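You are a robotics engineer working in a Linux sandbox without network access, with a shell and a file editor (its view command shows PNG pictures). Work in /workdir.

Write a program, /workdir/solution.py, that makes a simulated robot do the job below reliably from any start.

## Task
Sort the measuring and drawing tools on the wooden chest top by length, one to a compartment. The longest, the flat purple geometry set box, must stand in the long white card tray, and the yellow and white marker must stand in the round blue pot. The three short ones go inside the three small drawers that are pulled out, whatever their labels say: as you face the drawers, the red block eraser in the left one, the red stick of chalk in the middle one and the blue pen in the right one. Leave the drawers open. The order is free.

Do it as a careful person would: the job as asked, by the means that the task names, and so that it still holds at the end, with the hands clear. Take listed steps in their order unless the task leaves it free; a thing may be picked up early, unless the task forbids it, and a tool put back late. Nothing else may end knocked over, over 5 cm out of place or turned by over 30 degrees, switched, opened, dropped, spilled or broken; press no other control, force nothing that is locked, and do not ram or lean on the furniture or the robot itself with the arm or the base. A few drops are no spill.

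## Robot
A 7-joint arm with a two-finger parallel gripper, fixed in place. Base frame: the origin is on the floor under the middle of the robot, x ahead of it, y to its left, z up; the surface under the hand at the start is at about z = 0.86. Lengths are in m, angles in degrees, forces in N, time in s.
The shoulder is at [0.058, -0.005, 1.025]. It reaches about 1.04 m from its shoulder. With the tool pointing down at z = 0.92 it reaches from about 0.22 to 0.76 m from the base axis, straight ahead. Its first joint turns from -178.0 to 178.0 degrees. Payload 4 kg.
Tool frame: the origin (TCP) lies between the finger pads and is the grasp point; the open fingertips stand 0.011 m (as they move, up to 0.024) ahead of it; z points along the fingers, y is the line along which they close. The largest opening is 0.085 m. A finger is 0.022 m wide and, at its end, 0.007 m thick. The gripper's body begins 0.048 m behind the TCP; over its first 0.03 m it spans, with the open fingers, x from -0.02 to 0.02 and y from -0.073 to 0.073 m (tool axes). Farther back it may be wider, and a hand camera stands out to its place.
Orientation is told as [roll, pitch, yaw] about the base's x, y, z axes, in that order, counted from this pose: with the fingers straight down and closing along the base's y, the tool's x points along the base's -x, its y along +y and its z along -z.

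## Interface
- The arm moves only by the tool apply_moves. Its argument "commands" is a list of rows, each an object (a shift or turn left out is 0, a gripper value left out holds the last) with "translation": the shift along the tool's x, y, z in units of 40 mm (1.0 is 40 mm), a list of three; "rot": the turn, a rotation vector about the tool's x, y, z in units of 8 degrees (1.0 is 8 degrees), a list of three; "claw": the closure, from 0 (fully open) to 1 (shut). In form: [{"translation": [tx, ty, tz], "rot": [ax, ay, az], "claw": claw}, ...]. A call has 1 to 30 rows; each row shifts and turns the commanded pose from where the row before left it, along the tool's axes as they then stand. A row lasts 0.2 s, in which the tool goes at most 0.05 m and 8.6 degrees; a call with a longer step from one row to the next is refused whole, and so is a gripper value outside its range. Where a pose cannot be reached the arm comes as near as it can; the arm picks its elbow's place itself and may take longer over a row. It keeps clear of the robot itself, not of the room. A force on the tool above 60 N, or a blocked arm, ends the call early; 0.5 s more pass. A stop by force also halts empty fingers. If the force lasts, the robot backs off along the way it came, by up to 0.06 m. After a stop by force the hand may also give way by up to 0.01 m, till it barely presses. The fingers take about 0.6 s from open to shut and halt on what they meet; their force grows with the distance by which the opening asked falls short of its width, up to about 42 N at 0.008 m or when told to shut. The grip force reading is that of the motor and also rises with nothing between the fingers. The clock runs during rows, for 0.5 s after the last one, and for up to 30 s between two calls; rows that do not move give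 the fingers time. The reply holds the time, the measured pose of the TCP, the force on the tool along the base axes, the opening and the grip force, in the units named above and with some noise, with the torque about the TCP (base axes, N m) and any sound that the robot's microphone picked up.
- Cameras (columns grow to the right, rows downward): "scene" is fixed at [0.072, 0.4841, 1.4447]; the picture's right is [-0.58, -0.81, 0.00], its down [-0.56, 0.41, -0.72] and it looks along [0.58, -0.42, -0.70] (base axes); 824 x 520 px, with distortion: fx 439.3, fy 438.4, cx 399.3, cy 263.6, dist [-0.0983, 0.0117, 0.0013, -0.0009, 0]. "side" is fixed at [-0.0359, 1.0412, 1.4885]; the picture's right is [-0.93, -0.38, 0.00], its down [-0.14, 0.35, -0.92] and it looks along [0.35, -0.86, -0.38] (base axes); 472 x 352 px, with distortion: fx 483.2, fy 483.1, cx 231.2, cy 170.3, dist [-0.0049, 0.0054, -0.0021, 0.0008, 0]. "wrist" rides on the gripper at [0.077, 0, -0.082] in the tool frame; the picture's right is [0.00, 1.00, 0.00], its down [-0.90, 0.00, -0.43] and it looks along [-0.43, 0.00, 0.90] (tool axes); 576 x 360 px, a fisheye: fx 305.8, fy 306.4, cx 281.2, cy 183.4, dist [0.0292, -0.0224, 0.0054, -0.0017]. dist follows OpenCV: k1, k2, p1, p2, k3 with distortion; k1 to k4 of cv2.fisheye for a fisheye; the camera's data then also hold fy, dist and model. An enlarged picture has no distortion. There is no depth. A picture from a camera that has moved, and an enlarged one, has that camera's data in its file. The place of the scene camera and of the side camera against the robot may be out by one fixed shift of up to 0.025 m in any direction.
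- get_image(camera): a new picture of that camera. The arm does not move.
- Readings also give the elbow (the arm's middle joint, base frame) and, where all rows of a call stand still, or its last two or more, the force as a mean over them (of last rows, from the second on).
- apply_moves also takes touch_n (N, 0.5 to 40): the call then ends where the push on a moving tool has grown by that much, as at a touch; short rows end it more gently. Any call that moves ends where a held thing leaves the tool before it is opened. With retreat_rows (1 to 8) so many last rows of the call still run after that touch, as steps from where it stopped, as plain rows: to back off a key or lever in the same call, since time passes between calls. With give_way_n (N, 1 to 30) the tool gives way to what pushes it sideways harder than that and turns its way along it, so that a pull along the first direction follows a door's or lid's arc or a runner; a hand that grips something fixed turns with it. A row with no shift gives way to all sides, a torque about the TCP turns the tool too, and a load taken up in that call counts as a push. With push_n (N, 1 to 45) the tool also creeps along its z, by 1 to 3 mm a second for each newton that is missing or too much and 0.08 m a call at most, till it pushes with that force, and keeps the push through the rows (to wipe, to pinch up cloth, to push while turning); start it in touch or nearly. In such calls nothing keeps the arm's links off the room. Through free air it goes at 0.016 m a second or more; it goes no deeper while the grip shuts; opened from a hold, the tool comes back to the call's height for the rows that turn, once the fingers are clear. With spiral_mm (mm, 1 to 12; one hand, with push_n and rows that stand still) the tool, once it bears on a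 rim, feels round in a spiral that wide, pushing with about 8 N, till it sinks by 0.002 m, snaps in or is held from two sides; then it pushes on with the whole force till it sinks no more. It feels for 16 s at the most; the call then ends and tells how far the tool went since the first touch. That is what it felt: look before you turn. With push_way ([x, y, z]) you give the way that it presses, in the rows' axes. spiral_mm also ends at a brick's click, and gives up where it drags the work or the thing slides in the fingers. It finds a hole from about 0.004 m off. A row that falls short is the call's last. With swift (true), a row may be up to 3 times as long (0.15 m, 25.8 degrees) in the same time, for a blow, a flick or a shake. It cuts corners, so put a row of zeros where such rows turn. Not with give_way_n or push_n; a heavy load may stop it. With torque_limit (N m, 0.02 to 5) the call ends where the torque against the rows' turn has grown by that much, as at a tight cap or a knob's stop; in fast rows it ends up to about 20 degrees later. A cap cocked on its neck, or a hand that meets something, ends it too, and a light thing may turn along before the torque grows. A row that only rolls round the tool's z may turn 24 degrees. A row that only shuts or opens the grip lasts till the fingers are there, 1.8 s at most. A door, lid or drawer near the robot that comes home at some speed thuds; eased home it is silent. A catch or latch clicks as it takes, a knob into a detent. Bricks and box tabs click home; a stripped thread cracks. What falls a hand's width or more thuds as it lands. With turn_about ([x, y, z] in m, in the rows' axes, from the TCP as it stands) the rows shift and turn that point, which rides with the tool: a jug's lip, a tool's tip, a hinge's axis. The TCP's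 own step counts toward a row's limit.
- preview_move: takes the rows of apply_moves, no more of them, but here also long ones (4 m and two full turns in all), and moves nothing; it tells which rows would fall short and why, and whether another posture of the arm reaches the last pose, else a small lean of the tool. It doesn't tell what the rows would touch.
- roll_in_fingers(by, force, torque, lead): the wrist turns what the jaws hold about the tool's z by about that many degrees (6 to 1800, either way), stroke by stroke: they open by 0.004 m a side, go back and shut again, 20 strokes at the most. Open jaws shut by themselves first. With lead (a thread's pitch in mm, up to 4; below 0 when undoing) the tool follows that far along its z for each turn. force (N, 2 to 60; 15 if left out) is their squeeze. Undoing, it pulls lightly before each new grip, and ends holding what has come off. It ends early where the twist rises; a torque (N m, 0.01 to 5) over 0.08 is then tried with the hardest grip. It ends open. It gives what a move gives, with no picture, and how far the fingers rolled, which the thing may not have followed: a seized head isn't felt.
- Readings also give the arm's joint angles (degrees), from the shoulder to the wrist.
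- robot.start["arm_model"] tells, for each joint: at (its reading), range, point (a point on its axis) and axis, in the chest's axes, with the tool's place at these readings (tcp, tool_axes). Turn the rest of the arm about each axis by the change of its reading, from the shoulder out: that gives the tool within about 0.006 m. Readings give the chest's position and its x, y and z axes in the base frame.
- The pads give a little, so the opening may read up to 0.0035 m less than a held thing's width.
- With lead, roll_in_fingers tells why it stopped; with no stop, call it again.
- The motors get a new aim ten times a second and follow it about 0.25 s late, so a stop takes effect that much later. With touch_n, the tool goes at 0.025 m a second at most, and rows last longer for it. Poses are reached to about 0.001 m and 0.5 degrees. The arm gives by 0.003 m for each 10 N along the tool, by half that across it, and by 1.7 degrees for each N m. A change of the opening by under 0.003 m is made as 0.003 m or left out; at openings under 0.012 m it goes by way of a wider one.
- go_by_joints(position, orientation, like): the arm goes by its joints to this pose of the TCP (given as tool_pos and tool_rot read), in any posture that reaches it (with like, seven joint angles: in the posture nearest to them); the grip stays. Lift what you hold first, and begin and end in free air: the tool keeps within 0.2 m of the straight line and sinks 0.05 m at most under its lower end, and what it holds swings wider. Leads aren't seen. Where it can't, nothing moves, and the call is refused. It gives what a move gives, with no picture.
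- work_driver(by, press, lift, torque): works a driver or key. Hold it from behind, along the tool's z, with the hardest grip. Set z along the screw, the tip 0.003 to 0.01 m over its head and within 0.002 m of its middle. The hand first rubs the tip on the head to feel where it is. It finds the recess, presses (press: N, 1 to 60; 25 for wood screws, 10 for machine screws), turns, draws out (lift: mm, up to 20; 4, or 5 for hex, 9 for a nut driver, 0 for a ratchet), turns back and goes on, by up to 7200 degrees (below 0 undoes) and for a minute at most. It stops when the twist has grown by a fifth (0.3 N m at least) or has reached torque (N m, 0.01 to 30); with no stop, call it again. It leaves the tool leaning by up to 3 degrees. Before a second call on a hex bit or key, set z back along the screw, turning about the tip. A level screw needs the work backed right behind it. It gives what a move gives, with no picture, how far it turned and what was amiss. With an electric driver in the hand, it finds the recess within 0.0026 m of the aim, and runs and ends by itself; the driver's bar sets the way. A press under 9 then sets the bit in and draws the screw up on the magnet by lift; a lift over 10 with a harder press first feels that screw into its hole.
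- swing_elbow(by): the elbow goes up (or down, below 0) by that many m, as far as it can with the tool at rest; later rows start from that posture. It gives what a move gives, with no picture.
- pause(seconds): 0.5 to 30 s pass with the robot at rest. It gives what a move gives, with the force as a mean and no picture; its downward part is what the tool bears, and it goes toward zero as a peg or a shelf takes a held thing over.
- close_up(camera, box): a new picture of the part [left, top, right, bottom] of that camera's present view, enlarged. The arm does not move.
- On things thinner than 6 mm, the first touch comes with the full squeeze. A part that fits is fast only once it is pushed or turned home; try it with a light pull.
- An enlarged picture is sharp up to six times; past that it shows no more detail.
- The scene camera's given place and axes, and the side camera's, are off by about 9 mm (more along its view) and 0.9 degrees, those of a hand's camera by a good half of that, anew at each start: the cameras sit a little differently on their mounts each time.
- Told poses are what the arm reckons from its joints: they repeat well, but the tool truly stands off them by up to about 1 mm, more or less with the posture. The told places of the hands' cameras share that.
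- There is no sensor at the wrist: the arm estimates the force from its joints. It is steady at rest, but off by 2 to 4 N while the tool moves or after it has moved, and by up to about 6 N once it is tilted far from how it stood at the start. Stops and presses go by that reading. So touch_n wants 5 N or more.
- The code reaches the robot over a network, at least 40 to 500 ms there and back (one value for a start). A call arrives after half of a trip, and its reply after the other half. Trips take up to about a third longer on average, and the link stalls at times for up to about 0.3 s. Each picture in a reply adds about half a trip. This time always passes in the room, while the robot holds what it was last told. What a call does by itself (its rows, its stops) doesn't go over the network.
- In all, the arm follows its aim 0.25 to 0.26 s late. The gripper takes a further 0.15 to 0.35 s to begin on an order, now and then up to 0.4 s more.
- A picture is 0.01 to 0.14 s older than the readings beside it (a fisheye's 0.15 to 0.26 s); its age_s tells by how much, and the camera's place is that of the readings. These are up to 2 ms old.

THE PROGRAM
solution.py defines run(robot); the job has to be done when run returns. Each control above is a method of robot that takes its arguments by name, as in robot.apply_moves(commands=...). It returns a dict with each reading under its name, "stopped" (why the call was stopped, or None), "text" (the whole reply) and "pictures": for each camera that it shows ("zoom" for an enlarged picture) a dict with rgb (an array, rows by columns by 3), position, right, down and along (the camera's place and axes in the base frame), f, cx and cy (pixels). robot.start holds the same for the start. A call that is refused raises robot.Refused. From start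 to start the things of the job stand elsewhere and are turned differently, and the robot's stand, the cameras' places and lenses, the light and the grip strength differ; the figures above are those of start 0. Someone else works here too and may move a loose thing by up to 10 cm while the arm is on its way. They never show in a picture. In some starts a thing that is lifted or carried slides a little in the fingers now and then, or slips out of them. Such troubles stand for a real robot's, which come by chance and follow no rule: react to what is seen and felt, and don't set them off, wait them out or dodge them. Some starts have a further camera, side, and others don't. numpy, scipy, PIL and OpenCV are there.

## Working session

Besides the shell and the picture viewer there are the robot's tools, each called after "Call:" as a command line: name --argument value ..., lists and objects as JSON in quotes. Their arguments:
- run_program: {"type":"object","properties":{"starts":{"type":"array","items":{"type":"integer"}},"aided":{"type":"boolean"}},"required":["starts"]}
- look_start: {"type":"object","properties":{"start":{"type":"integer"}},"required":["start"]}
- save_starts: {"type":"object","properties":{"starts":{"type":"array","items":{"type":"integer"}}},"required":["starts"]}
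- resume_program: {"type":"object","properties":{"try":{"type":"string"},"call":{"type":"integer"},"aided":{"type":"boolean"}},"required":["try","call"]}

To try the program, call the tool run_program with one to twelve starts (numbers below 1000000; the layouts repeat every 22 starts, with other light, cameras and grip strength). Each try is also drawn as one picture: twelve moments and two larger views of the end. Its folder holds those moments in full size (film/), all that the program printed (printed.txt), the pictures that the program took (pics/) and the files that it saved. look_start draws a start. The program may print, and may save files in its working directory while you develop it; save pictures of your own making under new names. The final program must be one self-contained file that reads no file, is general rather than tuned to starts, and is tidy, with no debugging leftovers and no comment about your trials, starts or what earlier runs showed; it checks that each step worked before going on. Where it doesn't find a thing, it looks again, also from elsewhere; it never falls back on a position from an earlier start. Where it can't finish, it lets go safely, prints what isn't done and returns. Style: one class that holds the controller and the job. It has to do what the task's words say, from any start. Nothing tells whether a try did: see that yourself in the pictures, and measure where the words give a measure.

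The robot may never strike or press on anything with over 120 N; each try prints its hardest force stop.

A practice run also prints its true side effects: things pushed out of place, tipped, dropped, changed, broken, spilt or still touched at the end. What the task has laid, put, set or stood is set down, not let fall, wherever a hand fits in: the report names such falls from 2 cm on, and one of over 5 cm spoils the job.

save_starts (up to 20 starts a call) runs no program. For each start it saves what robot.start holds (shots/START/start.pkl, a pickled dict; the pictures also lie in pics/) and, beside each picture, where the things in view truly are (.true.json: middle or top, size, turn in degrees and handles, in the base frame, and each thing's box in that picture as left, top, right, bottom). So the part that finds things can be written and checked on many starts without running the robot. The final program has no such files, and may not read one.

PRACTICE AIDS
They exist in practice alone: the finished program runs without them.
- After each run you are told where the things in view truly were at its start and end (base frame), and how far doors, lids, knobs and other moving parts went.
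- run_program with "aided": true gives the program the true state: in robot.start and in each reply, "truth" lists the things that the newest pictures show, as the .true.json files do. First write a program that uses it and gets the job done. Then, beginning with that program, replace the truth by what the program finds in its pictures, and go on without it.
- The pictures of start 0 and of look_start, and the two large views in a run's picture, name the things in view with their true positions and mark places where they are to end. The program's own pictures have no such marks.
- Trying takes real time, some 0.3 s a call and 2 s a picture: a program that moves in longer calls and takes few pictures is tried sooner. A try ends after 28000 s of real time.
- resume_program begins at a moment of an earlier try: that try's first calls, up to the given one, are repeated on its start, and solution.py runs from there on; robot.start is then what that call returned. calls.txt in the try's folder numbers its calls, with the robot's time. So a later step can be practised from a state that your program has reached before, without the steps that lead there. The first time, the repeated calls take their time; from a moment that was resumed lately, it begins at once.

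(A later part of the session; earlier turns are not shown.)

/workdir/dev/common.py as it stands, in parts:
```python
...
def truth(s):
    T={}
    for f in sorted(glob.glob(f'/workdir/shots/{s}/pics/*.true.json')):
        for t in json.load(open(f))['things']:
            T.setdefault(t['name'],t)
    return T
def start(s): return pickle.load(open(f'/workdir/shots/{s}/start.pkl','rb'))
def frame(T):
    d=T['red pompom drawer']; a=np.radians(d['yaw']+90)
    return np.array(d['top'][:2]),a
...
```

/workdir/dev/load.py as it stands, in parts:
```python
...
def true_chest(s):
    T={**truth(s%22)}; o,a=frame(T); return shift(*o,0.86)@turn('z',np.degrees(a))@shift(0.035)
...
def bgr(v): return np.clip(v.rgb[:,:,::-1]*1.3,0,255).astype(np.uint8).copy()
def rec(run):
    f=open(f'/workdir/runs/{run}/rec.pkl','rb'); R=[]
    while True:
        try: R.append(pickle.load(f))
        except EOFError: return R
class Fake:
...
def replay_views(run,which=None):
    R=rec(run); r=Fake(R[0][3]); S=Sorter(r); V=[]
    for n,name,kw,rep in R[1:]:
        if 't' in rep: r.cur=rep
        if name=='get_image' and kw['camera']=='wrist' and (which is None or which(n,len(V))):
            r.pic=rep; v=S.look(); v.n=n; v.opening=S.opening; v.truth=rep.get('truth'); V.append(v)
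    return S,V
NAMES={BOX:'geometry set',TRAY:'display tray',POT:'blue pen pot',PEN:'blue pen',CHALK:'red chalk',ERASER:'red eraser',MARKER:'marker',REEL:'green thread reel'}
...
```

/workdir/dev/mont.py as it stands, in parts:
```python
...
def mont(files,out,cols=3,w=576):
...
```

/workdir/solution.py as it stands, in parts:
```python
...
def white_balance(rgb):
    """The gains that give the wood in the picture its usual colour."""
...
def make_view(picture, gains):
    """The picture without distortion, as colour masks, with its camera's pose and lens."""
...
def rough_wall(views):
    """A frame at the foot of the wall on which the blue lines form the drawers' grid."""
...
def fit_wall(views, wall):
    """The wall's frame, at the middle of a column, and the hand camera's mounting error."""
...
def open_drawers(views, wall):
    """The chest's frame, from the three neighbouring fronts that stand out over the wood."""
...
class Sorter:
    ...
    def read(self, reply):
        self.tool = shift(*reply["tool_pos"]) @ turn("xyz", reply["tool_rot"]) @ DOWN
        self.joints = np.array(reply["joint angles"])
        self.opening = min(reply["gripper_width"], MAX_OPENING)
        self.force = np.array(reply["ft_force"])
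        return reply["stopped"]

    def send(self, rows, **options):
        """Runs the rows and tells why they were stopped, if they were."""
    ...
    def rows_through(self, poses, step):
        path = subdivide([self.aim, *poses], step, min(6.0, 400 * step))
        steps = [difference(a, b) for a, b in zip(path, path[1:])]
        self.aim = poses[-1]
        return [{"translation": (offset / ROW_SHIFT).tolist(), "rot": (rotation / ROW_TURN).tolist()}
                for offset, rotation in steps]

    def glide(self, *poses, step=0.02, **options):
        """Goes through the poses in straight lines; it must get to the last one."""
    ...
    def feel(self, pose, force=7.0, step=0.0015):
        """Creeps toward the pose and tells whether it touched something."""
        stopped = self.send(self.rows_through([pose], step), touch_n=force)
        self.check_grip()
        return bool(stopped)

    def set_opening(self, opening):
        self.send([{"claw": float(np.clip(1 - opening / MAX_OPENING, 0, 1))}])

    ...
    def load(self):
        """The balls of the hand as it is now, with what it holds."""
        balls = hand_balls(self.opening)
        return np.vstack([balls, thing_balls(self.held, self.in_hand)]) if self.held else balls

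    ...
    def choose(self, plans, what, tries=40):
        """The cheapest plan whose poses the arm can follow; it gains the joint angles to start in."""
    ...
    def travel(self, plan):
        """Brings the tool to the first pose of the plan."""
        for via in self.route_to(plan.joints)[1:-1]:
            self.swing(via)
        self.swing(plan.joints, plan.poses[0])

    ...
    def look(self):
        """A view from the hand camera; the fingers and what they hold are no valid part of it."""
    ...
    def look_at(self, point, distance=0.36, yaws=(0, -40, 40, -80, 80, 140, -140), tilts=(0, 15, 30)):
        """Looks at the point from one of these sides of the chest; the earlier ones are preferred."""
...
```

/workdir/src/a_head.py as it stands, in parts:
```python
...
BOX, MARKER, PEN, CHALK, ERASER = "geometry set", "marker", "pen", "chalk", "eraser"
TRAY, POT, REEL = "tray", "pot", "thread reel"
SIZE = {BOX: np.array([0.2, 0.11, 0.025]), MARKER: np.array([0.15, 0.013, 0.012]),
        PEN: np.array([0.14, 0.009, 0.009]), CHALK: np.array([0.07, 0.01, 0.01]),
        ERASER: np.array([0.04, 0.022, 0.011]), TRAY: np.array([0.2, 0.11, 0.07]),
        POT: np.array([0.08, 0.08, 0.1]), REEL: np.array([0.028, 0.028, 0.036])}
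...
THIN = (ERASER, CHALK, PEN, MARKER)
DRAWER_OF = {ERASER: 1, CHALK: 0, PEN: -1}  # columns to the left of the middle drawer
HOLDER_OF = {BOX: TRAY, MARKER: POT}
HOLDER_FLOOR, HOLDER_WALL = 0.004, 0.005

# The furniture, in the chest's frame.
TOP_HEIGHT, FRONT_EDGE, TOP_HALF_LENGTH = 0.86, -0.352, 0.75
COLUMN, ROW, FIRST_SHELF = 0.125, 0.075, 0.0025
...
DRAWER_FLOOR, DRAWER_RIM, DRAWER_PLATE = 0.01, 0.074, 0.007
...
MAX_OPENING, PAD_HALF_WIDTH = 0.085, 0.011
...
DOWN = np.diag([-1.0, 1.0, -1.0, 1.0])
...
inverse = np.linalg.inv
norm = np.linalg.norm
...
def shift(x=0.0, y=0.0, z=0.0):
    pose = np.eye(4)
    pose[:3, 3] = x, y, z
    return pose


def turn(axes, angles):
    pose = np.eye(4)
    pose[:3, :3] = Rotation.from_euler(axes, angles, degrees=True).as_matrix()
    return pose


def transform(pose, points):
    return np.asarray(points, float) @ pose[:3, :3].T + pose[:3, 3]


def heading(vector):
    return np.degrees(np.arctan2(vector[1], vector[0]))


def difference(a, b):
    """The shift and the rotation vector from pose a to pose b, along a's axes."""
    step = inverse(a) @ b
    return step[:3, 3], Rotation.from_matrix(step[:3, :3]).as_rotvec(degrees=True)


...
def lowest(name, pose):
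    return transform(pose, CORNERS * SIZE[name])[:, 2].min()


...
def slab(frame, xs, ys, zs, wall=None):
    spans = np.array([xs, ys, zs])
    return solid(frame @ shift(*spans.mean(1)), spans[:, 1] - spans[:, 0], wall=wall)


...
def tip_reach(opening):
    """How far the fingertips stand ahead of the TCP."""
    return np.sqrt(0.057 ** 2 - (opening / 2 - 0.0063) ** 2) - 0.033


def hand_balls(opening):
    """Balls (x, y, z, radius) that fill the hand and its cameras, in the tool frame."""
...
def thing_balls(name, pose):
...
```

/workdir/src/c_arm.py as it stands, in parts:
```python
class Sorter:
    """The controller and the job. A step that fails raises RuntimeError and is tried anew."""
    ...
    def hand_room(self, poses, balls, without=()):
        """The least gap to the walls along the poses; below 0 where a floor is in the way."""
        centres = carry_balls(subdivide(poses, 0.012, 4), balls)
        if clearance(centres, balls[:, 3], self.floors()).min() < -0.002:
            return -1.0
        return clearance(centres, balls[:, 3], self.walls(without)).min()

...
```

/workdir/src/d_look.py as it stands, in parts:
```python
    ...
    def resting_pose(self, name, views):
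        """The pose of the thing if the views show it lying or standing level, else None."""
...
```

```bash
cd /workdir; cat src/devtail.py src/t2.py src/t3.py; cat dev/load.py dev/common.py dev/mont.py
```

```text
import time,pickle
np.set_printoptions(precision=4,suppress=True,linewidth=200)
LOG=open('log.txt','w')
def L(*a): print(*a,file=LOG,flush=True)
class Spy:
    def __init__(s,r): s.r=r; s.start=r.start; s.Refused=r.Refused; s.n=0; s.last=r.start; s.f=open('rec.pkl','wb'); pickle.dump((0,'start',{},r.start),s.f)
    def __getattr__(s,name):
        def call(**kw):
            s.n+=1
            try: r=getattr(s.r,name)(**kw)
            except s.Refused as e: L('#',s.n,name,'REFUSED',e); raise
            pickle.dump((s.n,name,kw,r),s.f); s.f.flush()
            if 't' in r:
                if name!='pause': L('#',s.n,name[:5],r['t'],r['tool_pos'],r['tool_rot'],'w',r['gripper_width'],r['gripper_force'],'F',r['ft_force'],np.array(r['joint angles']).round().astype(int),
                  ('dlike %.0f'%np.abs(np.array(kw['like'])-r['joint angles']).max() if 'like' in kw else ''),r['stopped'] or '',{k:v for k,v in r.items() if k not in s.start and 'joints allow' not in k and k!='truth'} or '')
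            else: L('#',s.n,name)
            return r
        return call

import time,pickle,warnings
warnings.filterwarnings('ignore')
np.set_printoptions(precision=4,suppress=True,linewidth=200)
LOG=open('log.txt','w')
def run(robot):
    print('arm_model' in robot.start, list(robot.start['pictures'])); now=robot.start; robot.start={'stopped': None, 'text': 't: 0.0\ntool_pos: [0.3747, -0.2664, 1.1511]\ntool_rot: [0.0, 0.0, 0.0]\nft_force: [0.0, 0.0, 0.0]\nft_torque: [0.0, 0.0, 0.0]\ngripper_width: 0.0853\ngripper_force: 0.0\njoint angles: [-27.1, 13.6, 18.5, 72.0, -4.3, 95.1, -135.3]\nelbow: [0.147, -0.0511, 1.4331]\nchest position: [0.0001, 0.0001, 1.0248]\nchest axes: [[1.0, -0.0002, 0.0], [0.0002, 1.0, 0.0], [0.0, 0.0, 1.0]]', 't': 0.0, 'tool_pos': [0.3747, -0.2664, 1.1511], 'tool_rot': [0.0, 0.0, 0.0], 'ft_force': [0.0, 0.0, 0.0], 'ft_torque': [0.0, 0.0, 0.0], 'gripper_width': 0.0853, 'gripper_force': 0.0, 'joint angles': [-27.1, 13.6, 18.5, 72.0, -4.3, 95.1, -135.3], 'elbow': [0.147, -0.0511, 1.4331], 'chest position': [0.0001, 0.0001, 1.0248], 'chest axes': [[1.0, -0.0002, 0.0], [0.0002, 1.0, 0.0], [0.0, 0.0, 1.0]], 'arm_model': {'at': [-27.08, 13.6, 18.48, 71.98, -4.3, 95.09, -135.27], 'range': [[-175.0, 175.0], [-126.0, 126.0], [-175.0, 175.0], [2.0, 145.0], [-175.0, 175.0], [-117.0, 117.0], [-175.0, 175.0]], 'point': [[0.06, 0.0, -0.1284], [0.0576, -0.0048, 0.0], [0.0987, -0.033, 0.2045], [0.1473, -0.051, 0.4085], [0.2994, -0.1925, 0.4265], [0.3745, -0.2666, 0.4358], [0.3746, -0.2664, 0.2684]], 'axis': [[0.0, 0.0, 1.0], [0.4552, 0.8904, 0.0], [-0.2094, 0.107, -0.972], [0.706, 0.7043, -0.0745], [-0.7081, 0.7005, -0.0885], [0.7033, 0.7109, 0.0001], [0.0, -0.0002, 1.0]], 'slides': [False, False, False, False, False, False, False], 'tcp': [0.3746, -0.2664, 0.1263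], 'tool_axes': [[-1.0, -0.0007, 0.0], [-0.0007, 1.0, 0.0002], [0.0, 0.0002, -1.0]]}}
    s=Sorter(robot); s.read(now); s.aim=s.tool
    def P(tag):
        o,r=difference(s.aim,s.tool)
        print(tag,'pos',s.tool[:3,3],'err',(s.tool-s.aim)[:3,3],r.round(1),'w',s.opening,'F',s.force,s.joints,file=LOG,flush=True)
    rd=s.read
    def read(r):
        if r['stopped']: print('STOP',r['text'],file=LOG)
        return rd(r)
    s.read=read
    def tr(n):
        for t in robot.get_image(camera='wrist')['truth']:
            if t['name']==n: print(t,file=LOG); return t
    s.chest=shift(0.622,-0.033,0.86); s.edge=-0.352
    s.things={BOX:shift(0.33,-0.4,0.8725)@turn('z',-90),TRAY:shift(0.511,-0.355,0.895)@turn('z',46),POT:shift(0.413,0.315,0.91)}
    def go(*poses):
        t=time.time(); p=s.choose([SimpleNamespace(poses=list(poses),cost=0)],'x'); t1=time.process_time()
        s.travel(p); print('plan',p.joints.round(1),time.process_time()-t1,file=LOG); P('arrived')
    B=shift(0.288,-0.402,0.8725)@turn('z',-90); G=s.tool
    for w in (0.024,0.023,0.022):
        s.set_opening(0.035)
        r=robot.apply_moves(commands=[{'claw':1-w/0.085}]); print(w,r['gripper_width'],r['gripper_force'],file=LOG)
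        for i in range(2):
            r=robot.pause(seconds=1); print(w,r['gripper_width'],r['gripper_force'],file=LOG)
    s.read(r)
    s.held=BOX; s.in_hand=inverse(G)@B
    robot.get_image(camera='wrist')
    s.glide(shift(z=0.1)@G,step=0.01);P('lifted'); tr('geometry set')
    plans=[]
    for a in range(-35,36,5):
        for f in (0,180):
            F=shift(0.511,-0.355,0.967)@turn('z',46+a+f+90)@turn('y',-90)@inverse(s.in_hand)
            poses=[shift(z=0.09)@F,F]
            room=s.hand_room(poses,s.load()); 
            if room>0.004: plans.append(SimpleNamespace(poses=poses+[F@shift(z=-0.06)],cost=-50*min(room,0.02),a=a+f))
    p=s.choose(plans,'place'); print(p.a,p.cost,p.joints,file=LOG); s.travel(p);P('over'); tr('geometry set')
    F=p.poses[1]; robot.pause(seconds=15); tr('geometry set')
    s.glide(shift(z=0.01)@F,step=0.005,touch_n=8);P('near')
    s.feel(shift(z=-0.01)@F);P('touch'); tr('geometry set')
    s.set_opening(0.05);P('open')
    s.glide(s.aim@shift(z=-0.07),step=0.01);P('back'); tr('geometry set')
    robot.get_image(camera='scene')

def run(robot):
    robot=Spy(robot); s=Sorter(robot)
    s.chest=rough_wall([make_view(p,white_balance(p['rgb'])) for k,p in robot.start['pictures'].items() if k!='side'])
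    s.bystanders=[slab(s.chest,(-0.4,0.3),(-1,1),(0,0.13)),slab(s.chest,(-0.06,0.3),(-1,1),(0,0.8))]
    for y,z,yaw,tilt,d in ((0.3,0.1,35,55,0.36),(0,0.15,0,60,0.3),(-0.35,0.1,-35,55,0.36)):
        s.look_at(transform(s.chest,(0,y,z)),d,(yaw,),(tilt,tilt-15))
    for y in (-0.52,-0.3,-0.08,0.12,0.3):
        s.look_at(transform(s.chest,(-0.22,y,0)),0.38)
import sys,types,os
import numpy as np
np.set_printoptions(precision=4,suppress=True,linewidth=200)
src=''.join(open('/workdir/src/'+f).read() for f in sorted(os.listdir('/workdir/src')) if f[1]=='_')
exec(compile(src,'sol','exec'))
from common import *
def true_chest(s):
    T={**truth(s%22)}; o,a=frame(T); return shift(*o,0.86)@turn('z',np.degrees(a))@shift(0.035)
PAL={'wood':(40,90,140),'grey':(170,170,170),'red':(0,0,255),'yellow':(0,255,255),'green':(0,255,0),'blue':(255,80,0),'purple':(255,0,255)}
def labels(v):
    im=np.zeros(v.valid.shape+(3,),np.uint8)
    for k,c in PAL.items(): im[v.masks[k]]=c
    im[~v.valid]//=3
    return im
def bgr(v): return np.clip(v.rgb[:,:,::-1]*1.3,0,255).astype(np.uint8).copy()
def rec(run):
    f=open(f'/workdir/runs/{run}/rec.pkl','rb'); R=[]
    while True:
        try: R.append(pickle.load(f))
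        except EOFError: return R
class Fake:
    Refused=ValueError
    def __init__(s,st): s.start=st; s.cur=st
    def pause(s,seconds): return s.cur
    def get_image(s,camera): return s.pic
def replay_views(run,which=None):
    R=rec(run); r=Fake(R[0][3]); S=Sorter(r); V=[]
    for n,name,kw,rep in R[1:]:
        if 't' in rep: r.cur=rep
        if name=='get_image' and kw['camera']=='wrist' and (which is None or which(n,len(V))):
            r.pic=rep; v=S.look(); v.n=n; v.opening=S.opening; v.truth=rep.get('truth'); V.append(v)
    return S,V
NAMES={BOX:'geometry set',TRAY:'display tray',POT:'blue pen pot',PEN:'blue pen',CHALK:'red chalk',ERASER:'red eraser',MARKER:'marker',REEL:'green thread reel'}
def err(name,pose,T):
    t=T.get(NAMES[name])
    if pose is None: return 'NONE'
    if t is None: return '?'
    e=(pose[:3,3]-t['centre'])*1000; a=(heading(pose[:3,0])-t['yaw']-(0 if name==TRAY else 90)+90)%180-90
    return '%.1f,%.1f,%.1f'%tuple(e)+('' if name in (POT,REEL) else '/%.0f'%a)
import json,pickle,glob,numpy as np
def truth(s):
    T={}
    for f in sorted(glob.glob(f'/workdir/shots/{s}/pics/*.true.json')):
        for t in json.load(open(f))['things']:
            T.setdefault(t['name'],t)
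    return T
def start(s): return pickle.load(open(f'/workdir/shots/{s}/start.pkl','rb'))
def frame(T):
    d=T['red pompom drawer']; a=np.radians(d['yaw']+90)
    return np.array(d['top'][:2]),a
def tochest(T,p):
    o,a=frame(T); q=np.array(p[:2])-o
    return np.array([q@[np.cos(a),np.sin(a)],q@[-np.sin(a),np.cos(a)]])
import sys,cv2,numpy as np,os
def mont(files,out,cols=3,w=576):
    ims=[]
    for f in files:
        im=cv2.imread(f) if isinstance(f,str) else f
        im=cv2.resize(im,(w,int(im.shape[0]*w/im.shape[1])),interpolation=cv2.INTER_AREA)
        if isinstance(f,str): cv2.putText(im,os.path.basename(f)[:-4],(5,18),0,0.55,(0,255,255),1)
        ims.append(im)
    rows=[]
    for i in range(0,len(ims),cols):
        r=ims[i:i+cols]; h=max(x.shape[0] for x in r)
        r=[np.pad(x,((0,h-x.shape[0]),(0,0),(0,0))) for x in r]+[np.zeros((h,w,3),np.uint8)]*(cols-len(r))
        rows.append(np.hstack(r))
    cv2.imwrite(out,np.vstack(rows))
if __name__=='__main__':
    mont(sys.argv[3:],'/workdir/viz/m.jpg',int(sys.argv[1]),int(sys.argv[2]))
```

View /workdir/start0/pics/000_scene.png

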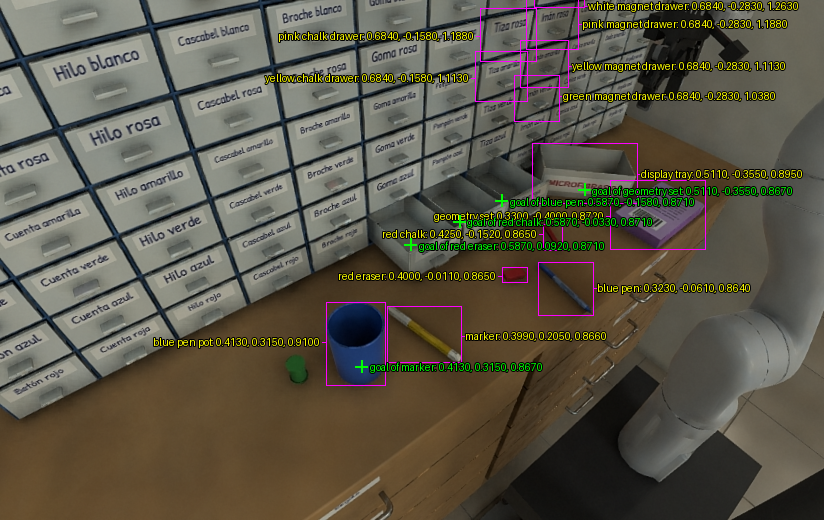

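```bash
cd /workdir; cat > /tmp/l.py <<'E'
import sys; sys.path.insert(0,'/workdir/dev')
from load import *
for s in range(22):
    T=truth(s); C=true_chest(s); out=[]
    for n in (ERASER,CHALK,PEN,MARKER,POT,TRAY):
        t=T.get(NAMES[n])
        if t is None: out.append(n[:3]+' ?'); continue
        p=transform(inverse(C),t['centre']); a=(t['yaw']+(0 if n==TRAY else 90)-heading(C[:3,0])+180)%360-180
        out.append('%s %.3f %.3f %4.0f'%(n[:3],p[0],p[1],a))
    b=transform(inverse(C),(0,0,0))
    print(s,'base %.2f %.2f y%2.0f|'%(b[0],b[1],heading(C[:3,0])),' | '.join(out))
print(json.dumps(truth(0)['marker'])); print(json.dumps(truth(0)['blue pen'])); print(list(truth(0)))
E
python3 /tmp/l.py
```

```text
0 base -0.62 0.03 y 0| era -0.222 0.022   72 | cha -0.197 -0.119  153 | pen -0.299 -0.028   -8 | mar -0.223 0.238   10 | pot -0.209 0.348  134 | tra -0.111 -0.322 -134
1 base -0.67 0.08 y45| era -0.259 0.086 -130 | cha -0.178 -0.058  -55 | pen -0.293 -0.042  110 | mar -0.295 0.218  -38 | pot -0.164 0.310  172 | tra -0.111 -0.285  -90
2 base -0.72 0.08 y45| era -0.170 0.008 -118 | cha -0.217 -0.110  -84 | pen -0.309 -0.027  -89 | mar -0.229 0.101   22 | pot -0.251 0.262  179 | tra -0.113 -0.446 -168
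3 base -0.67 0.08 y45| era -0.172 -0.035  142 | cha -0.218 -0.121 -172 | pen -0.302 -0.088   98 | mar -0.233 0.112  -89 | pot -0.181 0.305   99 | tra -0.121 -0.354  111
4 base -0.72 0.08 y45| era -0.167 0.049  123 | cha -0.224 -0.076 -107 | pen -0.319 -0.023   93 | mar -0.249 0.314   92 | pot -0.273 0.163 -134 | tra -0.123 -0.478   74
5 base -0.67 0.08 y45| era -0.196 0.092   77 | cha -0.229 -0.109   89 | pen -0.277 0.034   73 | mar -0.253 0.209   76 | pot -0.159 0.361   -7 | tra -0.101 -0.336  -95
6 base -0.72 0.08 y45| era -0.215 0.076 -154 | cha -0.198 -0.122  146 | pen -0.278 -0.033  104 | mar -0.282 0.356 -118 | pot -0.282 0.218   35 | tra -0.130 -0.375   87
7 base -0.67 0.08 y45| era -0.222 0.025   17 | cha -0.249 -0.114   34 | pen -0.311 -0.068   91 | mar -0.171 0.336   12 | pot -0.111 0.242   64 | tra -0.111 -0.285  -90
8 base -0.72 0.08 y45| era -0.208 -0.006    3 | cha -0.246 -0.098   68 | pen -0.313 -0.053  117 | mar -0.289 0.323  -99 | pot -0.167 0.323  -81 | tra -0.106 -0.407 -113
9 base -0.67 0.08 y45| era -0.190 0.077  -94 | cha -0.241 -0.120 -175 | pen -0.260 -0.010  177 | mar -0.264 0.110 -120 | pot -0.142 0.349   79 | tra -0.106 -0.407  -75
10 base -0.67 0.03 y 0| era -0.234 0.092 -135 | cha -0.260 -0.098 -137 | pen -0.297 -0.015   19 | mar -0.209 0.195 -145 | pot -0.248 0.392  179 | tra -0.122 -0.370   86
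11 base -0.67 0.08 y45| era -0.175 0.027  -12 | cha -0.217 -0.115   78 | pen -0.310 -0.033   66 | mar -0.247 0.122  125 | pot -0.240 0.284   24 | tra -0.097 -0.386  -85
12 base -0.72 0.03 y45| era -0.207 0.064   48 | cha -0.236 -0.122  -36 | pen -0.314 -0.084   78 | mar -0.318 0.332  -52 | pot -0.200 0.303  -11 | tra -0.137 -0.322   73
13 base -0.67 0.03 y45| era -0.223 0.033  -23 | cha -0.235 -0.087   95 | pen -0.325 -0.018   70 | mar -0.251 0.255   75 | pot -0.138 0.302    5 | tra -0.123 -0.335   73
14 base -0.67 0.08 y 0| era -0.192 -0.016  160 | cha -0.162 -0.123  -83 | pen -0.242 -0.063  -81 | mar -0.295 0.187 -178 | pot -0.248 0.402   -7 | tra -0.132 -0.362   95
15 base -0.67 0.08 y45| era -0.217 -0.020 -171 | cha -0.191 -0.121   -9 | pen -0.326 -0.046  -92 | mar -0.087 0.327   67 | pot -0.284 0.325 -125 | tra -0.095 -0.483   97
16 base -0.62 0.13 y45| era -0.164 0.069  -97 | cha -0.187 -0.108   81 | pen -0.271 0.034   38 | mar -0.104 0.310  102 | pot -0.287 0.318  103 | tra -0.095 -0.367   94
17 base -0.72 0.08 y45| era -0.201 0.039 -124 | cha -0.179 -0.047   95 | pen -0.325 -0.007  110 | mar -0.343 0.173  -89 | pot -0.153 0.220   52 | tra -0.123 -0.489  -74
18 base -0.67 0.08 y45| era -0.187 0.071   64 | cha -0.186 -0.100  175 | pen -0.270 -0.040  160 | mar -0.271 0.167  -96 | pot -0.313 0.360  146 | tra -0.142 -0.305  -94
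19 base -0.72 0.08 y45| era -0.186 0.071   -6 | cha -0.218 -0.107  -15 | pen -0.306 -0.006  174 | mar -0.323 0.336   71 | pot -0.165 0.239  179 | tra -0.102 -0.381  -88
20 base -0.62 0.08 y45| era -0.182 -0.023   -5 | cha -0.171 -0.107  115 | pen -0.241 -0.055  -91 | mar -0.225 0.195   44 | pot -0.310 0.373  -46 | tra -0.118 -0.361  128
21 base -0.67 0.03 y45| era -0.162 0.035  -67 | cha -0.234 -0.124  -73 | pen -0.279 -0.023 -180 | mar -0.345 0.223  -86 | pot -0.111 0.326 -139 | tra -0.107 -0.339  114
{"name": "marker", "centre": [0.399, 0.205, 0.866], "size": [0.014, 0.15, 0.012], "yaw": -80.0, "tilt": 0, "foot_top_z": [0.86, 0.872], "box": [387, 306, 461, 362]}
{"name": "blue pen", "centre": [0.323, -0.061, 0.864], "size": [0.01, 0.14, 0.009], "yaw": -98.0, "tilt": 0, "foot_top_z": [0.86, 0.869], "box": [538, 262, 593, 315]}
['geometry set', 'display tray', 'red chalk', 'red pompom drawer', 'red eraser', 'red eraser drawer', 'marker', 'blue pen pot', 'blue pen', 'red chalk drawer', 'pink magnet drawer', 'yellow magnet drawer', 'white magnet drawer', 'green magnet drawer', 'pink chalk drawer', 'yellow chalk drawer']
```

```bash
cd /workdir; cat > /tmp/o.py <<'E'
import sys,time; sys.path.insert(0,'/workdir/dev')
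from load import *
from scipy.optimize import differential_evolution
S=Sorter(Fake(start(0))); S.chest=true_chest(0)
def grasp(name,off,tilt):
    t=np.radians(tilt); w=SIZE[name][1]
    depth=SIZE[name][2]/2-0.001
    back=(tip_reach(w)*np.cos(t)+PAD_HALF_WIDTH*abs(np.sin(t))-depth)/np.cos(t)
    return shift(off)@turn('y',-tilt)@DOWN@shift(z=-back)
def path(name,u,v,yaw,p0,p1,u1,z1,u2,p2):
    D=S.chest@shift(0,DRAWER_OF[name]*COLUMN+v,0)
    def at(u,z,p):
        R=turn('z',yaw)@turn('y',p)
        return D@shift(u,0,z-lowest(name,R))@R
    return [at(u2,0.1,p2),at(u1,z1,p1),at(u,DRAWER_FLOOR,p0)]
def room(name,off,tilt,*a):
    G=grasp(name,off,tilt); P=[p@G for p in path(name,*a)]
    w=SIZE[name][1]
    r1=S.hand_room(P,hand_balls(w)); r2=S.hand_room(P,thing_balls(name,inverse(G))); r3=S.hand_room([P[-1],P[-1]@shift(z=-0.08)],hand_balls(w+0.012))
    return r1,r2,r3
for name in (ERASER,CHALK):
    for tilt in (0,10,15,20,30):
        best=max((min(room(name,0,tilt,u,0,yaw,0,0,u,0.05,u-du,0)),u,yaw,du) for u in (-0.08,-0.07,-0.06,-0.05,-0.04) for yaw in (0,30,60,90) for du in (0,0.015))
        print(name,tilt,np.array(best))
for tilt,off,p0 in ((15,-0.03,3),(20,-0.02,3),(25,-0.015,3),(30,-0.01,5),(35,0,7),(25,0,3),(20,0,0)):
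    f=lambda x:-min(room(PEN,off,tilt,x[0],x[1],x[2],p0,*x[3:]))
    r=differential_evolution(f,[(-0.06,-0.02),(-0.015,0.015),(0,45),(0,35),(-0.07,-0.03),(0.015,0.07),(-0.11,-0.04),(0,35)],maxiter=25,popsize=8,seed=0,polish=False)
    print(tilt,off,p0,r.x,np.array(room(PEN,off,tilt,*r.x[:3],p0,*r.x[3:])),flush=True)
E
time python3 /tmp/o.py
```

```text
eraser 0 [-0.001 -0.08   0.     0.015]
eraser 10 [ 0.001 -0.07   0.     0.015]
eraser 15 [ 0.001 -0.05   0.     0.015]
eraser 20 [ 0.0004 -0.04    0.      0.015 ]
eraser 30 [-0.0035 -0.04    0.      0.015 ]
chalk 0 [-0.0012 -0.08   30.      0.    ]
chalk 10 [ 0.0037 -0.07    0.      0.    ]
chalk 15 [ 0.0029 -0.06    0.      0.015 ]
chalk 20 [ 0.0019 -0.05    0.      0.015 ]
chalk 30 [-0.0004 -0.05    0.      0.015 ]
15 -0.03 3 [-0.0317  0.0128 17.8108  9.0619 -0.0436  0.0462 -0.1097 20.7688] [0.0024 0.0032 0.0037]
20 -0.02 3 [-0.0396  0.0117 26.127  10.4259 -0.0475  0.0465 -0.1092 22.534 ] [0.0038 0.0033 0.0039]
25 -0.015 3 [-0.0281  0.0127 23.1715 11.2676 -0.0435  0.0399 -0.1067 34.6275] [0.0044 0.0053 0.0039]
30 -0.01 5 [-0.027   0.012  25.534  22.2146 -0.0631  0.0628 -0.108  25.6369] [0.0062 0.005  0.005 ]
35 0 7 [-0.038   0.0116 23.9349 14.3043 -0.0447  0.0408 -0.1079 34.2171] [0.0076 0.0068 0.0066]
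25 0 3 [-0.0456  0.0091 29.9185  6.5308 -0.0485  0.0515 -0.1074 32.4228] [0.0054 0.0036 0.0037]
20 0 0 [-0.0416  0.0085 33.2999  5.893  -0.0538  0.0621 -0.1099  4.1009] [0.0009 0.0011 0.0009]
real	0m52.097s
user	0m52.188s
sys	0m0.040s
```

```bash
cd /workdir; cat > /tmp/o.py <<'E'
import sys,time; sys.path.insert(0,'/workdir/dev')
from load import *
S,V=replay_views('007_start1')
ims=[bgr(V[i]) for i in (4,5,6,7)]
from mont import mont
mont(ims,'/workdir/viz/m.jpg',2,800)
print(truth(0)['red eraser drawer'])
R=rec('007_start1'); print(R[1][3]['text']); print(R[2][3]['text'])
E
python3 /tmp/o.py
```

```text
{'name': 'red eraser drawer', 'top': [0.587, 0.092, 0.871], 'size': [0.1, 0.151], 'yaw': -90.0}
t: 5.1
tool_pos: [0.1734, 0.3938, 1.0785]
tool_rot: [21.6, 46.4, -44.5]
ft_force: [0.3, -0.1, 0.1]
ft_torque: [0.51, -0.04, -0.1]
gripper_width: 0.0851
gripper_force: 0.1
joint angles: [56.9, -3.0, 14.1, 125.4, -61.7, 50.7, 122.0]
elbow: [0.0529, -0.02, 1.445]
chest position: [0.0003, -0.0, 1.0248]
chest axes: [[1.0, 0.0, 0.0], [0.0, 1.0, 0.0], [0.0, 0.0, 1.0]]
t: 9.0
tool_pos: [0.2347, 0.4933, 1.1316]
tool_rot: [0.0, 65.4, -100.7]
ft_force: [0.8, 0.1, 2.0]
ft_torque: [0.07, -0.22, -0.08]
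gripper_width: 0.0851
gripper_force: 0.0
joint angles: [64.0, -0.8, 3.6, 126.9, -120.3, 19.9, 130.0]
elbow: [0.0622, -0.0069, 1.446]
chest position: [0.0003, -0.0, 1.0248]
chest axes: [[1.0, 0.0, 0.0], [0.0, 1.0, 0.0], [0.0, 0.0, 1.0]]
```

View /workdir/viz/m.jpg

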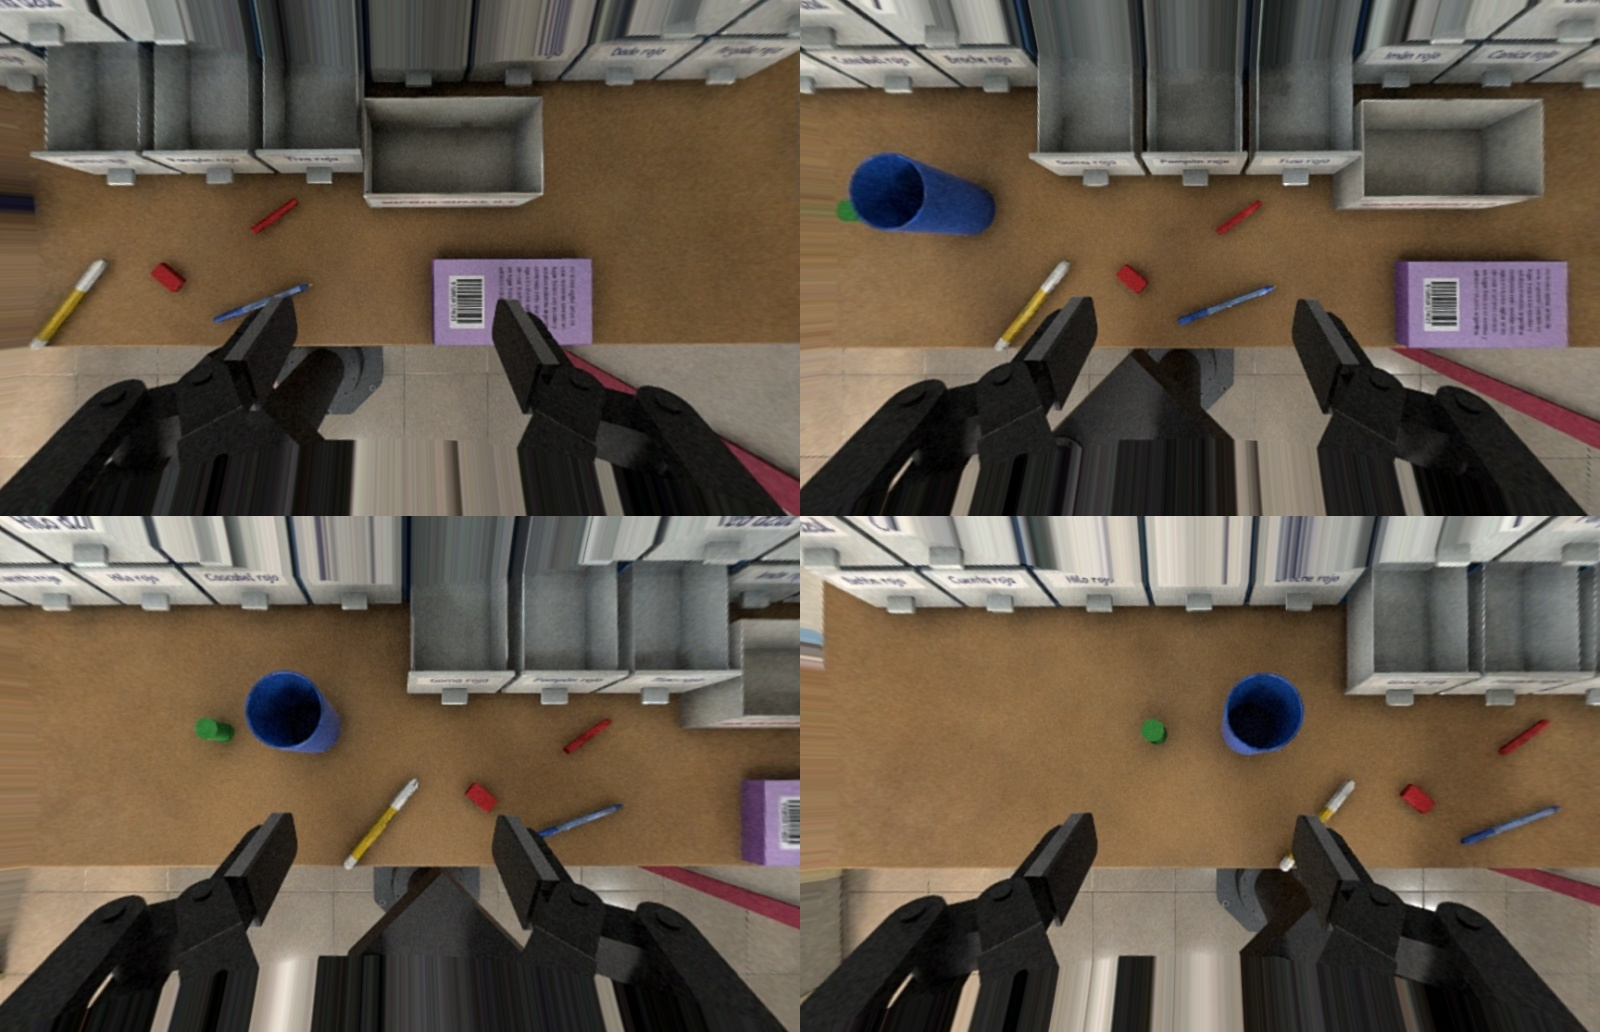

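```bash
cd /workdir/src; cat > e_job.py <<'E'

    # ------------------------------------------------------------ finding things

    def views_of(self, targets):
        """A view for each (point in the chest's frame, distance, yaws, tilts) that the arm can take."""
        views = []
        for point, *stance in targets:
            try:
                views.append(self.look_at(transform(self.chest, point), *stance))
            except RuntimeError as trouble:
                self.recover(trouble)
        return views

    def survey(self, stagger=0.0):
        """Views of the whole top, from left to right."""
        robot = inverse(self.chest)[1, 3]
        return self.views_of([((-0.2, robot + y + stagger, 0), 0.38) for y in (0.32, 0.11, -0.1, -0.31, -0.52)])

    def find_chest(self):
        """Measures the drawer wall and the open drawers, and returns views of the top."""
        pictures = self.robot.start["pictures"]
        seen = [make_view(pictures[camera], white_balance(pictures[camera]["rgb"])) for camera in ("scene", "wrist")]
        for stagger in (0.0, 0.06, -0.06):
            self.chest = rough_wall(seen)
            self.bystanders = [slab(self.chest, (-0.4, 0.3), (-1, 1), (0, 0.13)),
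                               slab(self.chest, (-0.06, 0.3), (-1, 1), (0, 0.8))]
            walls = self.views_of([((0, y + stagger, z), distance, (yaw,), (55, 40)) for y, z, distance, yaw in
                                   ((-0.35, 0.1, 0.36, -35), (0, 0.15, 0.3, 0), (0.3, 0.1, 0.36, 35))])
            tops = self.survey(stagger)
            seen = walls + tops or seen
            fit = fit_wall(seen, rough_wall(seen)) if walls else None
            chest = open_drawers(seen, fit[0]) if fit else None
            if chest is not None:
                self.chest, self.mounting, self.bystanders = chest, fit[1], []
                return tops
        raise RuntimeError("the open drawers were not found")

    def find(self, name):
        views = []
        if name in self.things:
            point = transform(inverse(self.chest), self.things[name][:3, 3]) * (1, 1, 0)
            views = self.views_of([(point, 0.36)])
        pose = self.resting_pose(name, views)
        if pose is None:
            pose = self.resting_pose(name, self.survey())
        if pose is None:
            raise RuntimeError(f"the {name} was not found")
        self.things[name] = pose

    # ------------------------------------------------------------ picking up

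    def grasp_plans(self, name):
        """Ways to take the thing: each has a hover pose, a grasp and a lift."""
        width = SIZE[name][2 if name == BOX else 1]
        for flip, (grip, cost) in itertools.product((0, 180), grips(name)):
            pose = self.things[name] @ turn("x" if name == BOX else "z", flip)
            grasp = pose @ grip
            hover, lifted = grasp @ shift(z=-0.08), shift(z=0.1) @ grasp
            for spare in (0.034, 0.022, 0.012):
                room = min(self.hand_room([hover, grasp], hand_balls(width + spare), (name,)),
                           self.hand_room([grasp, lifted], hand_balls(width), (name,)),
                           self.hand_room([hover], hand_balls(MAX_OPENING)))
                if room > 0.002:
                    yield SimpleNamespace(poses=[hover, grasp, lifted], thing=pose, grip=grip, opening=width + spare,
                                          cost=cost + tightness(room) + tightness(spare / 2))
                if room > 0.015:
                    break

    def close_on(self, name):
        self.set_opening(SIZE[name][2 if name == BOX else 1] - SQUEEZE[name])
        if not self.grips(name):
            raise RuntimeError(f"the fingers missed the {name}")
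        self.held, self.in_hand = name, inverse(self.tool) @ self.things[name]

    def pick(self, name):
        self.set_opening(MAX_OPENING)
        plan = self.choose(self.grasp_plans(name), f"take the {name}")
        self.travel(plan)
        view = self.look()
        pose = self.resting_pose(name, [view]) if name != BOX else plan.thing
        if pose is None:
            raise RuntimeError(f"the {name} is no longer where it was")
        if pose[:3, 0] @ plan.thing[:3, 0] < 0:
            pose = pose @ turn("z", 180)
        self.things[name] = pose
        offset, rotation = difference(plan.thing, pose)
        if norm(offset) > 0.01 or norm(rotation) > 8:
            raise RuntimeError(f"the {name} has been moved")
        grasp = pose @ plan.grip
        self.set_opening(plan.opening)
        if name == BOX:
            self.glide(grasp, step=0.005, touch_n=9)
        else:
            self.glide(grasp @ shift(z=-0.02), step=0.012)
            if not self.feel(shift(z=-0.008) @ grasp):
                raise RuntimeError("the fingers did not reach the surface")
            growth = tip_reach(SIZE[name][1]) - tip_reach(plan.opening)
            self.glide(shift(z=0.001 + growth) @ self.aim)
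        self.look()
        self.close_on(name)
        self.in_hand = inverse(plan.grip)
        self.look()
        self.glide(shift(z=0.1) @ self.aim, step=0.012)
        self.look()

    def pull_to_edge(self):
        """Slides the flat box with two fingertips until a long side stands out over the edge."""
        self.find(BOX)
        box = self.things[BOX]
        place = transform(inverse(self.chest), box[:3, 3])
        yaw = (heading((inverse(self.chest) @ box)[:3, 0]) + 180) % 180 - 90
        start = self.chest @ shift(*place) @ turn("z", yaw)
        goal = self.chest @ shift(FRONT_EDGE + SIZE[BOX][1] / 2 - OVERHANG, *place[1:])
        plans = []
        for side in (0, 180):
            press = shift(0.03, 0, SIZE[BOX][2] / 2 + tip_reach(0.06)) @ turn("z", side) @ DOWN
            poses = [shift(z=0.08) @ start @ press, start @ press, goal @ press, shift(z=0.08) @ goal @ press]
            room = self.hand_room(poses, hand_balls(0.06), (BOX,))
            if room > 0.002:
                plans.append(SimpleNamespace(poses=poses, cost=tightness(room)))
        plan = self.choose(plans, f"slide the {BOX}")
        self.set_opening(0.06)
        self.travel(plan)
        self.look()
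        self.glide(shift(z=0.008) @ plan.poses[1], step=0.012)
        if not self.feel(shift(z=-0.008) @ plan.poses[1]):
            raise RuntimeError(f"the fingers missed the {BOX}")
        self.send(self.rows_through([goal @ inverse(start) @ self.aim], 0.003), push_n=12)
        self.send(self.rows_through([shift(z=0.085) @ self.aim], 0.012))
        self.aim = self.tool
        self.things[BOX] = goal @ inverse(start) @ box
        self.look()

    # ------------------------------------------------------------ putting down

    def home_paths(self, name):
        """Paths of the held thing that end with it on the floor of its compartment, and their costs."""
        if name in DRAWER_OF:
            drawer = self.chest @ shift(y=DRAWER_OF[name] * COLUMN)
            if name == PEN:
                for yaw, x, pitch in itertools.product((-24, 24), (-0.032, -0.038, -0.044), (-3, 1, 4, 7, 11, 15)):
                    side = drawer @ shift(y=0.0115 * np.sign(yaw))
                    stages = ((-0.2, 0.09, 12), (-0.108, 0.09, 12), (x - 0.025, 0.068, 12), (x - 0.007, 0.04, 7),
                              (x, DRAWER_FLOOR, 0))
                    yield [poised(name, side @ shift(x, 0, z), yaw, pitch + more) for x, z, more in stages], abs(pitch) / 30
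            else:
                for x, pitch in itertools.product((-0.07, -0.062, -0.054), range(-20, 41, 5)):
                    stages = ((-0.19, 0.09), (x - 0.012, 0.09), (x, 0.05), (x, DRAWER_FLOOR))
                    yield [poised(name, drawer @ shift(x, 0, z), 0, pitch) for x, z in stages], abs(pitch) / 15
            return
        holder = HOLDER_OF[name]
        floor = self.things[holder] @ shift(z=HOLDER_FLOOR - SIZE[holder][2] / 2)
        if name == MARKER:
            for yaw, pitch in itertools.product(range(0, 360, 20), (80, 74)):
                end = floor @ turn("ZY", (yaw, pitch)) @ shift(-SIZE[name][0] / 2)
                yield [shift(z=0.125) @ end, shift(z=0.07) @ end, end], (80 - pitch) / 30
        else:
            for yaw, side, x in itertools.product(range(-36, 37, 12), (-90, 90), (0, -0.02, 0.02)):
                end = poised(name, floor @ shift(x), yaw + side, -90)
                yield [shift(z=0.095) @ end, end], 0.0

    def put(self, name):
        plans = []
        release = self.opening + (0.025 if name == BOX else 0.011)
        for path, cost in self.home_paths(name):
            poses = [pose @ inverse(self.in_hand) for pose in path]
            away = poses[-1] @ shift(z=-0.08)
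            if name in DRAWER_OF:
                away = shift(z=0.09) @ poses[-1] @ shift(z=-0.02)
            room = min(self.hand_room(poses, self.load()), self.hand_room([poses[-1], away], hand_balls(release)))
            if room > -0.001:
                plans.append(SimpleNamespace(poses=poses + [away], cost=cost + tightness(room), room=room))
        plan = self.choose(plans, f"put the {name} away")
        L('room',plan.room,plan.cost)
        self.travel(plan)
        self.look()
        *way, end, away = plan.poses[1:]
        if len(way) > 1:
            self.glide(way.pop(0), step=0.015)
        self.glide(*way, shift(z=0.008) @ end, step=0.005, touch_n=9)
        self.feel(shift(z=-0.006) @ end)
        self.look()
        self.things[name], self.held = self.tool @ self.in_hand, None
        self.set_opening(release)
        self.glide(away, step=0.01)
        self.set_opening(MAX_OPENING)
        self.look()

    # ------------------------------------------------------------ the job

    def recover(self, trouble):
        print(f"Trying again: {trouble}.")
        self.aim = self.tool

    def do_job(self):
        views = self.find_chest()
        for name in SIZE:
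            pose = self.resting_pose(name, views)
            if pose is not None:
                self.things[name] = pose
        for name in (*THIN, BOX):
            for attempt in range(3):
                try:
                    L('=====',name,attempt)
                    if not self.held:
                        if attempt:
                            self.find(name)
                        if name == BOX:
                            self.pull_to_edge()
                            self.find(BOX)
                            if (inverse(self.chest) @ self.things[BOX])[1, 0] > 0:
                                self.things[BOX] = self.things[BOX] @ turn("z", 180)
                        self.pick(name)
                    self.put(name)
                    break
                except RuntimeError as trouble:
                    self.recover(trouble)
                    self.send(self.rows_through([shift(z=0.06) @ self.aim], 0.01))
            if self.held:
                return
        self.survey()
E
python3 - <<'E'
s=open('a_head.py').read()
s=s.replace("HOLDER_FLOOR, HOLDER_WALL = 0.004, 0.005\n","HOLDER_FLOOR, HOLDER_WALL = 0.004, 0.005\nSQUEEZE = {BOX: 0.004, MARKER: 0.007, PEN: 0.007, CHALK: 0.005, ERASER: 0.006}\nOVERHANG = 0.038  # how far the box must stand out over the edge for a finger to get under it\n")
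s+='''

def poised(name, frame, yaw, pitch):
    """The thing's pose, so turned, with its lowest point at the height of the frame."""
    stance = turn("ZY", (yaw, pitch))
    return frame @ shift(z=-lowest(name, stance)) @ stance


def tightness(room):
    """The cost of passing with so little room."""
    return 3 * max(0.0, 1 - room / 0.015) ** 2


def grips(name):
    """The tool's poses in the thing's frame, each with the cost of using it."""
    if name == BOX:
        yield shift(0.04, SIZE[BOX][1] / 2 - 0.008) @ turn("x", 90), 0.0
        return
    offsets, tilts = {ERASER: ((0,), (12, 4, 20, 30)),
                      CHALK: ((0, -0.012), (12, 4, 20, 30)),
                      PEN: ((-0.01, -0.02, -0.03, 0), (30, 35, 25, 20, 15)),
                      MARKER: ((-0.04, -0.05), (30, 40, 20, 10, 0))}[name]
    for offset, tilt in itertools.product(offsets, tilts):
        angle = np.radians(tilt)
        corner = SIZE[name][2] / 2 - 0.001 - PAD_HALF_WIDTH * abs(np.sin(angle))
        grip = shift(offset) @ turn("y", -tilt) @ DOWN @ shift(z=corner / np.cos(angle) - tip_reach(SIZE[name][1]))
        yield grip, 20 * abs(offset - offsets[0]) + abs(tilt - tilts[0]) / 20
'''
open('a_head.py','w').write(s)
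E
cat > devtail.py <<'E'

import time,pickle
np.set_printoptions(precision=4,suppress=True,linewidth=200)
LOG=open('log.txt','w')
def L(*a): LOG.write(' '.join(map(str,a))+'\n'); LOG.flush()
_print=print
def print(*a): _print(*a); L('PRINT',*a)
class Spy:
    def __init__(s,r):
        s.r=r; s.start=r.start; s.Refused=r.Refused; s.n=0; s.f=open('rec.pkl','wb'); pickle.dump((0,'start',{},r.start),s.f); s.T={}; s.H={}; s.S=None; s.cpu=time.process_time()
    def truth(s,r):
        if 'tool_pos' in r: s.tool=shift(*r["tool_pos"]) @ turn("xyz", r["tool_rot"]) @ DOWN
        for t in r.get('truth') or []:
            if 'centre' not in t: continue
            n=t['name']; v=np.r_[t['centre'],t.get('yaw',0)/1000,t.get('tilt',0)/1000]
            if n in s.T and np.abs(v-s.T[n]).max()>0.0015:
                L('      T',n,t['centre'],t.get('yaw'),t.get('tilt'),'z',t.get('foot_top_z'),'inhand',(transform(inverse(s.tool),t['centre'])*1000).round(1))
            s.T[n]=v
    def __getattr__(s,name):
        def call(**kw):
            s.n+=1; cpu=time.process_time()-s.cpu
            try: r=getattr(s.r,name)(**kw)
            except s.Refused as e: L('#',s.n,name,'REFUSED',e); pickle.dump((s.n,name,kw,{'refused':str(e)}),s.f); raise
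            pickle.dump((s.n,name,kw,r),s.f); s.f.flush()
            if 't' in r:
                p=np.array(r['tool_pos']) if s.S is None or s.S.chest is None else transform(inverse(s.S.chest),r['tool_pos'])
                if name!='pause': L('#',s.n,name[:2],'t%.0f'%r['t'],'cpu%.0f'%cpu if cpu>2 else '',(p*1000).round(1),'w%.1f'%(1000*r['gripper_width']),r['gripper_force'],'F',np.round(r['ft_force']).astype(int),
                  (str(np.array(r['joint angles']).round().astype(int))+' dl%.0f'%np.abs(np.array(kw['like'])-r['joint angles']).max() if 'like' in kw else ''),r['stopped'] or '',{k:v for k,v in r.items() if k not in s.start and 'joints allow' not in k and k!='truth'} or '')
            else: L('#',s.n,name)
            s.truth(r); s.cpu=time.process_time()
            return r
        return call
def run(robot):
    robot=Spy(robot); robot.S=Sorter(robot); robot.S.do_job()
E
cat ?_*.py devtail.py > ../solution.py; python3 -m py_compile ../solution.py
```

```text
(no output)
```

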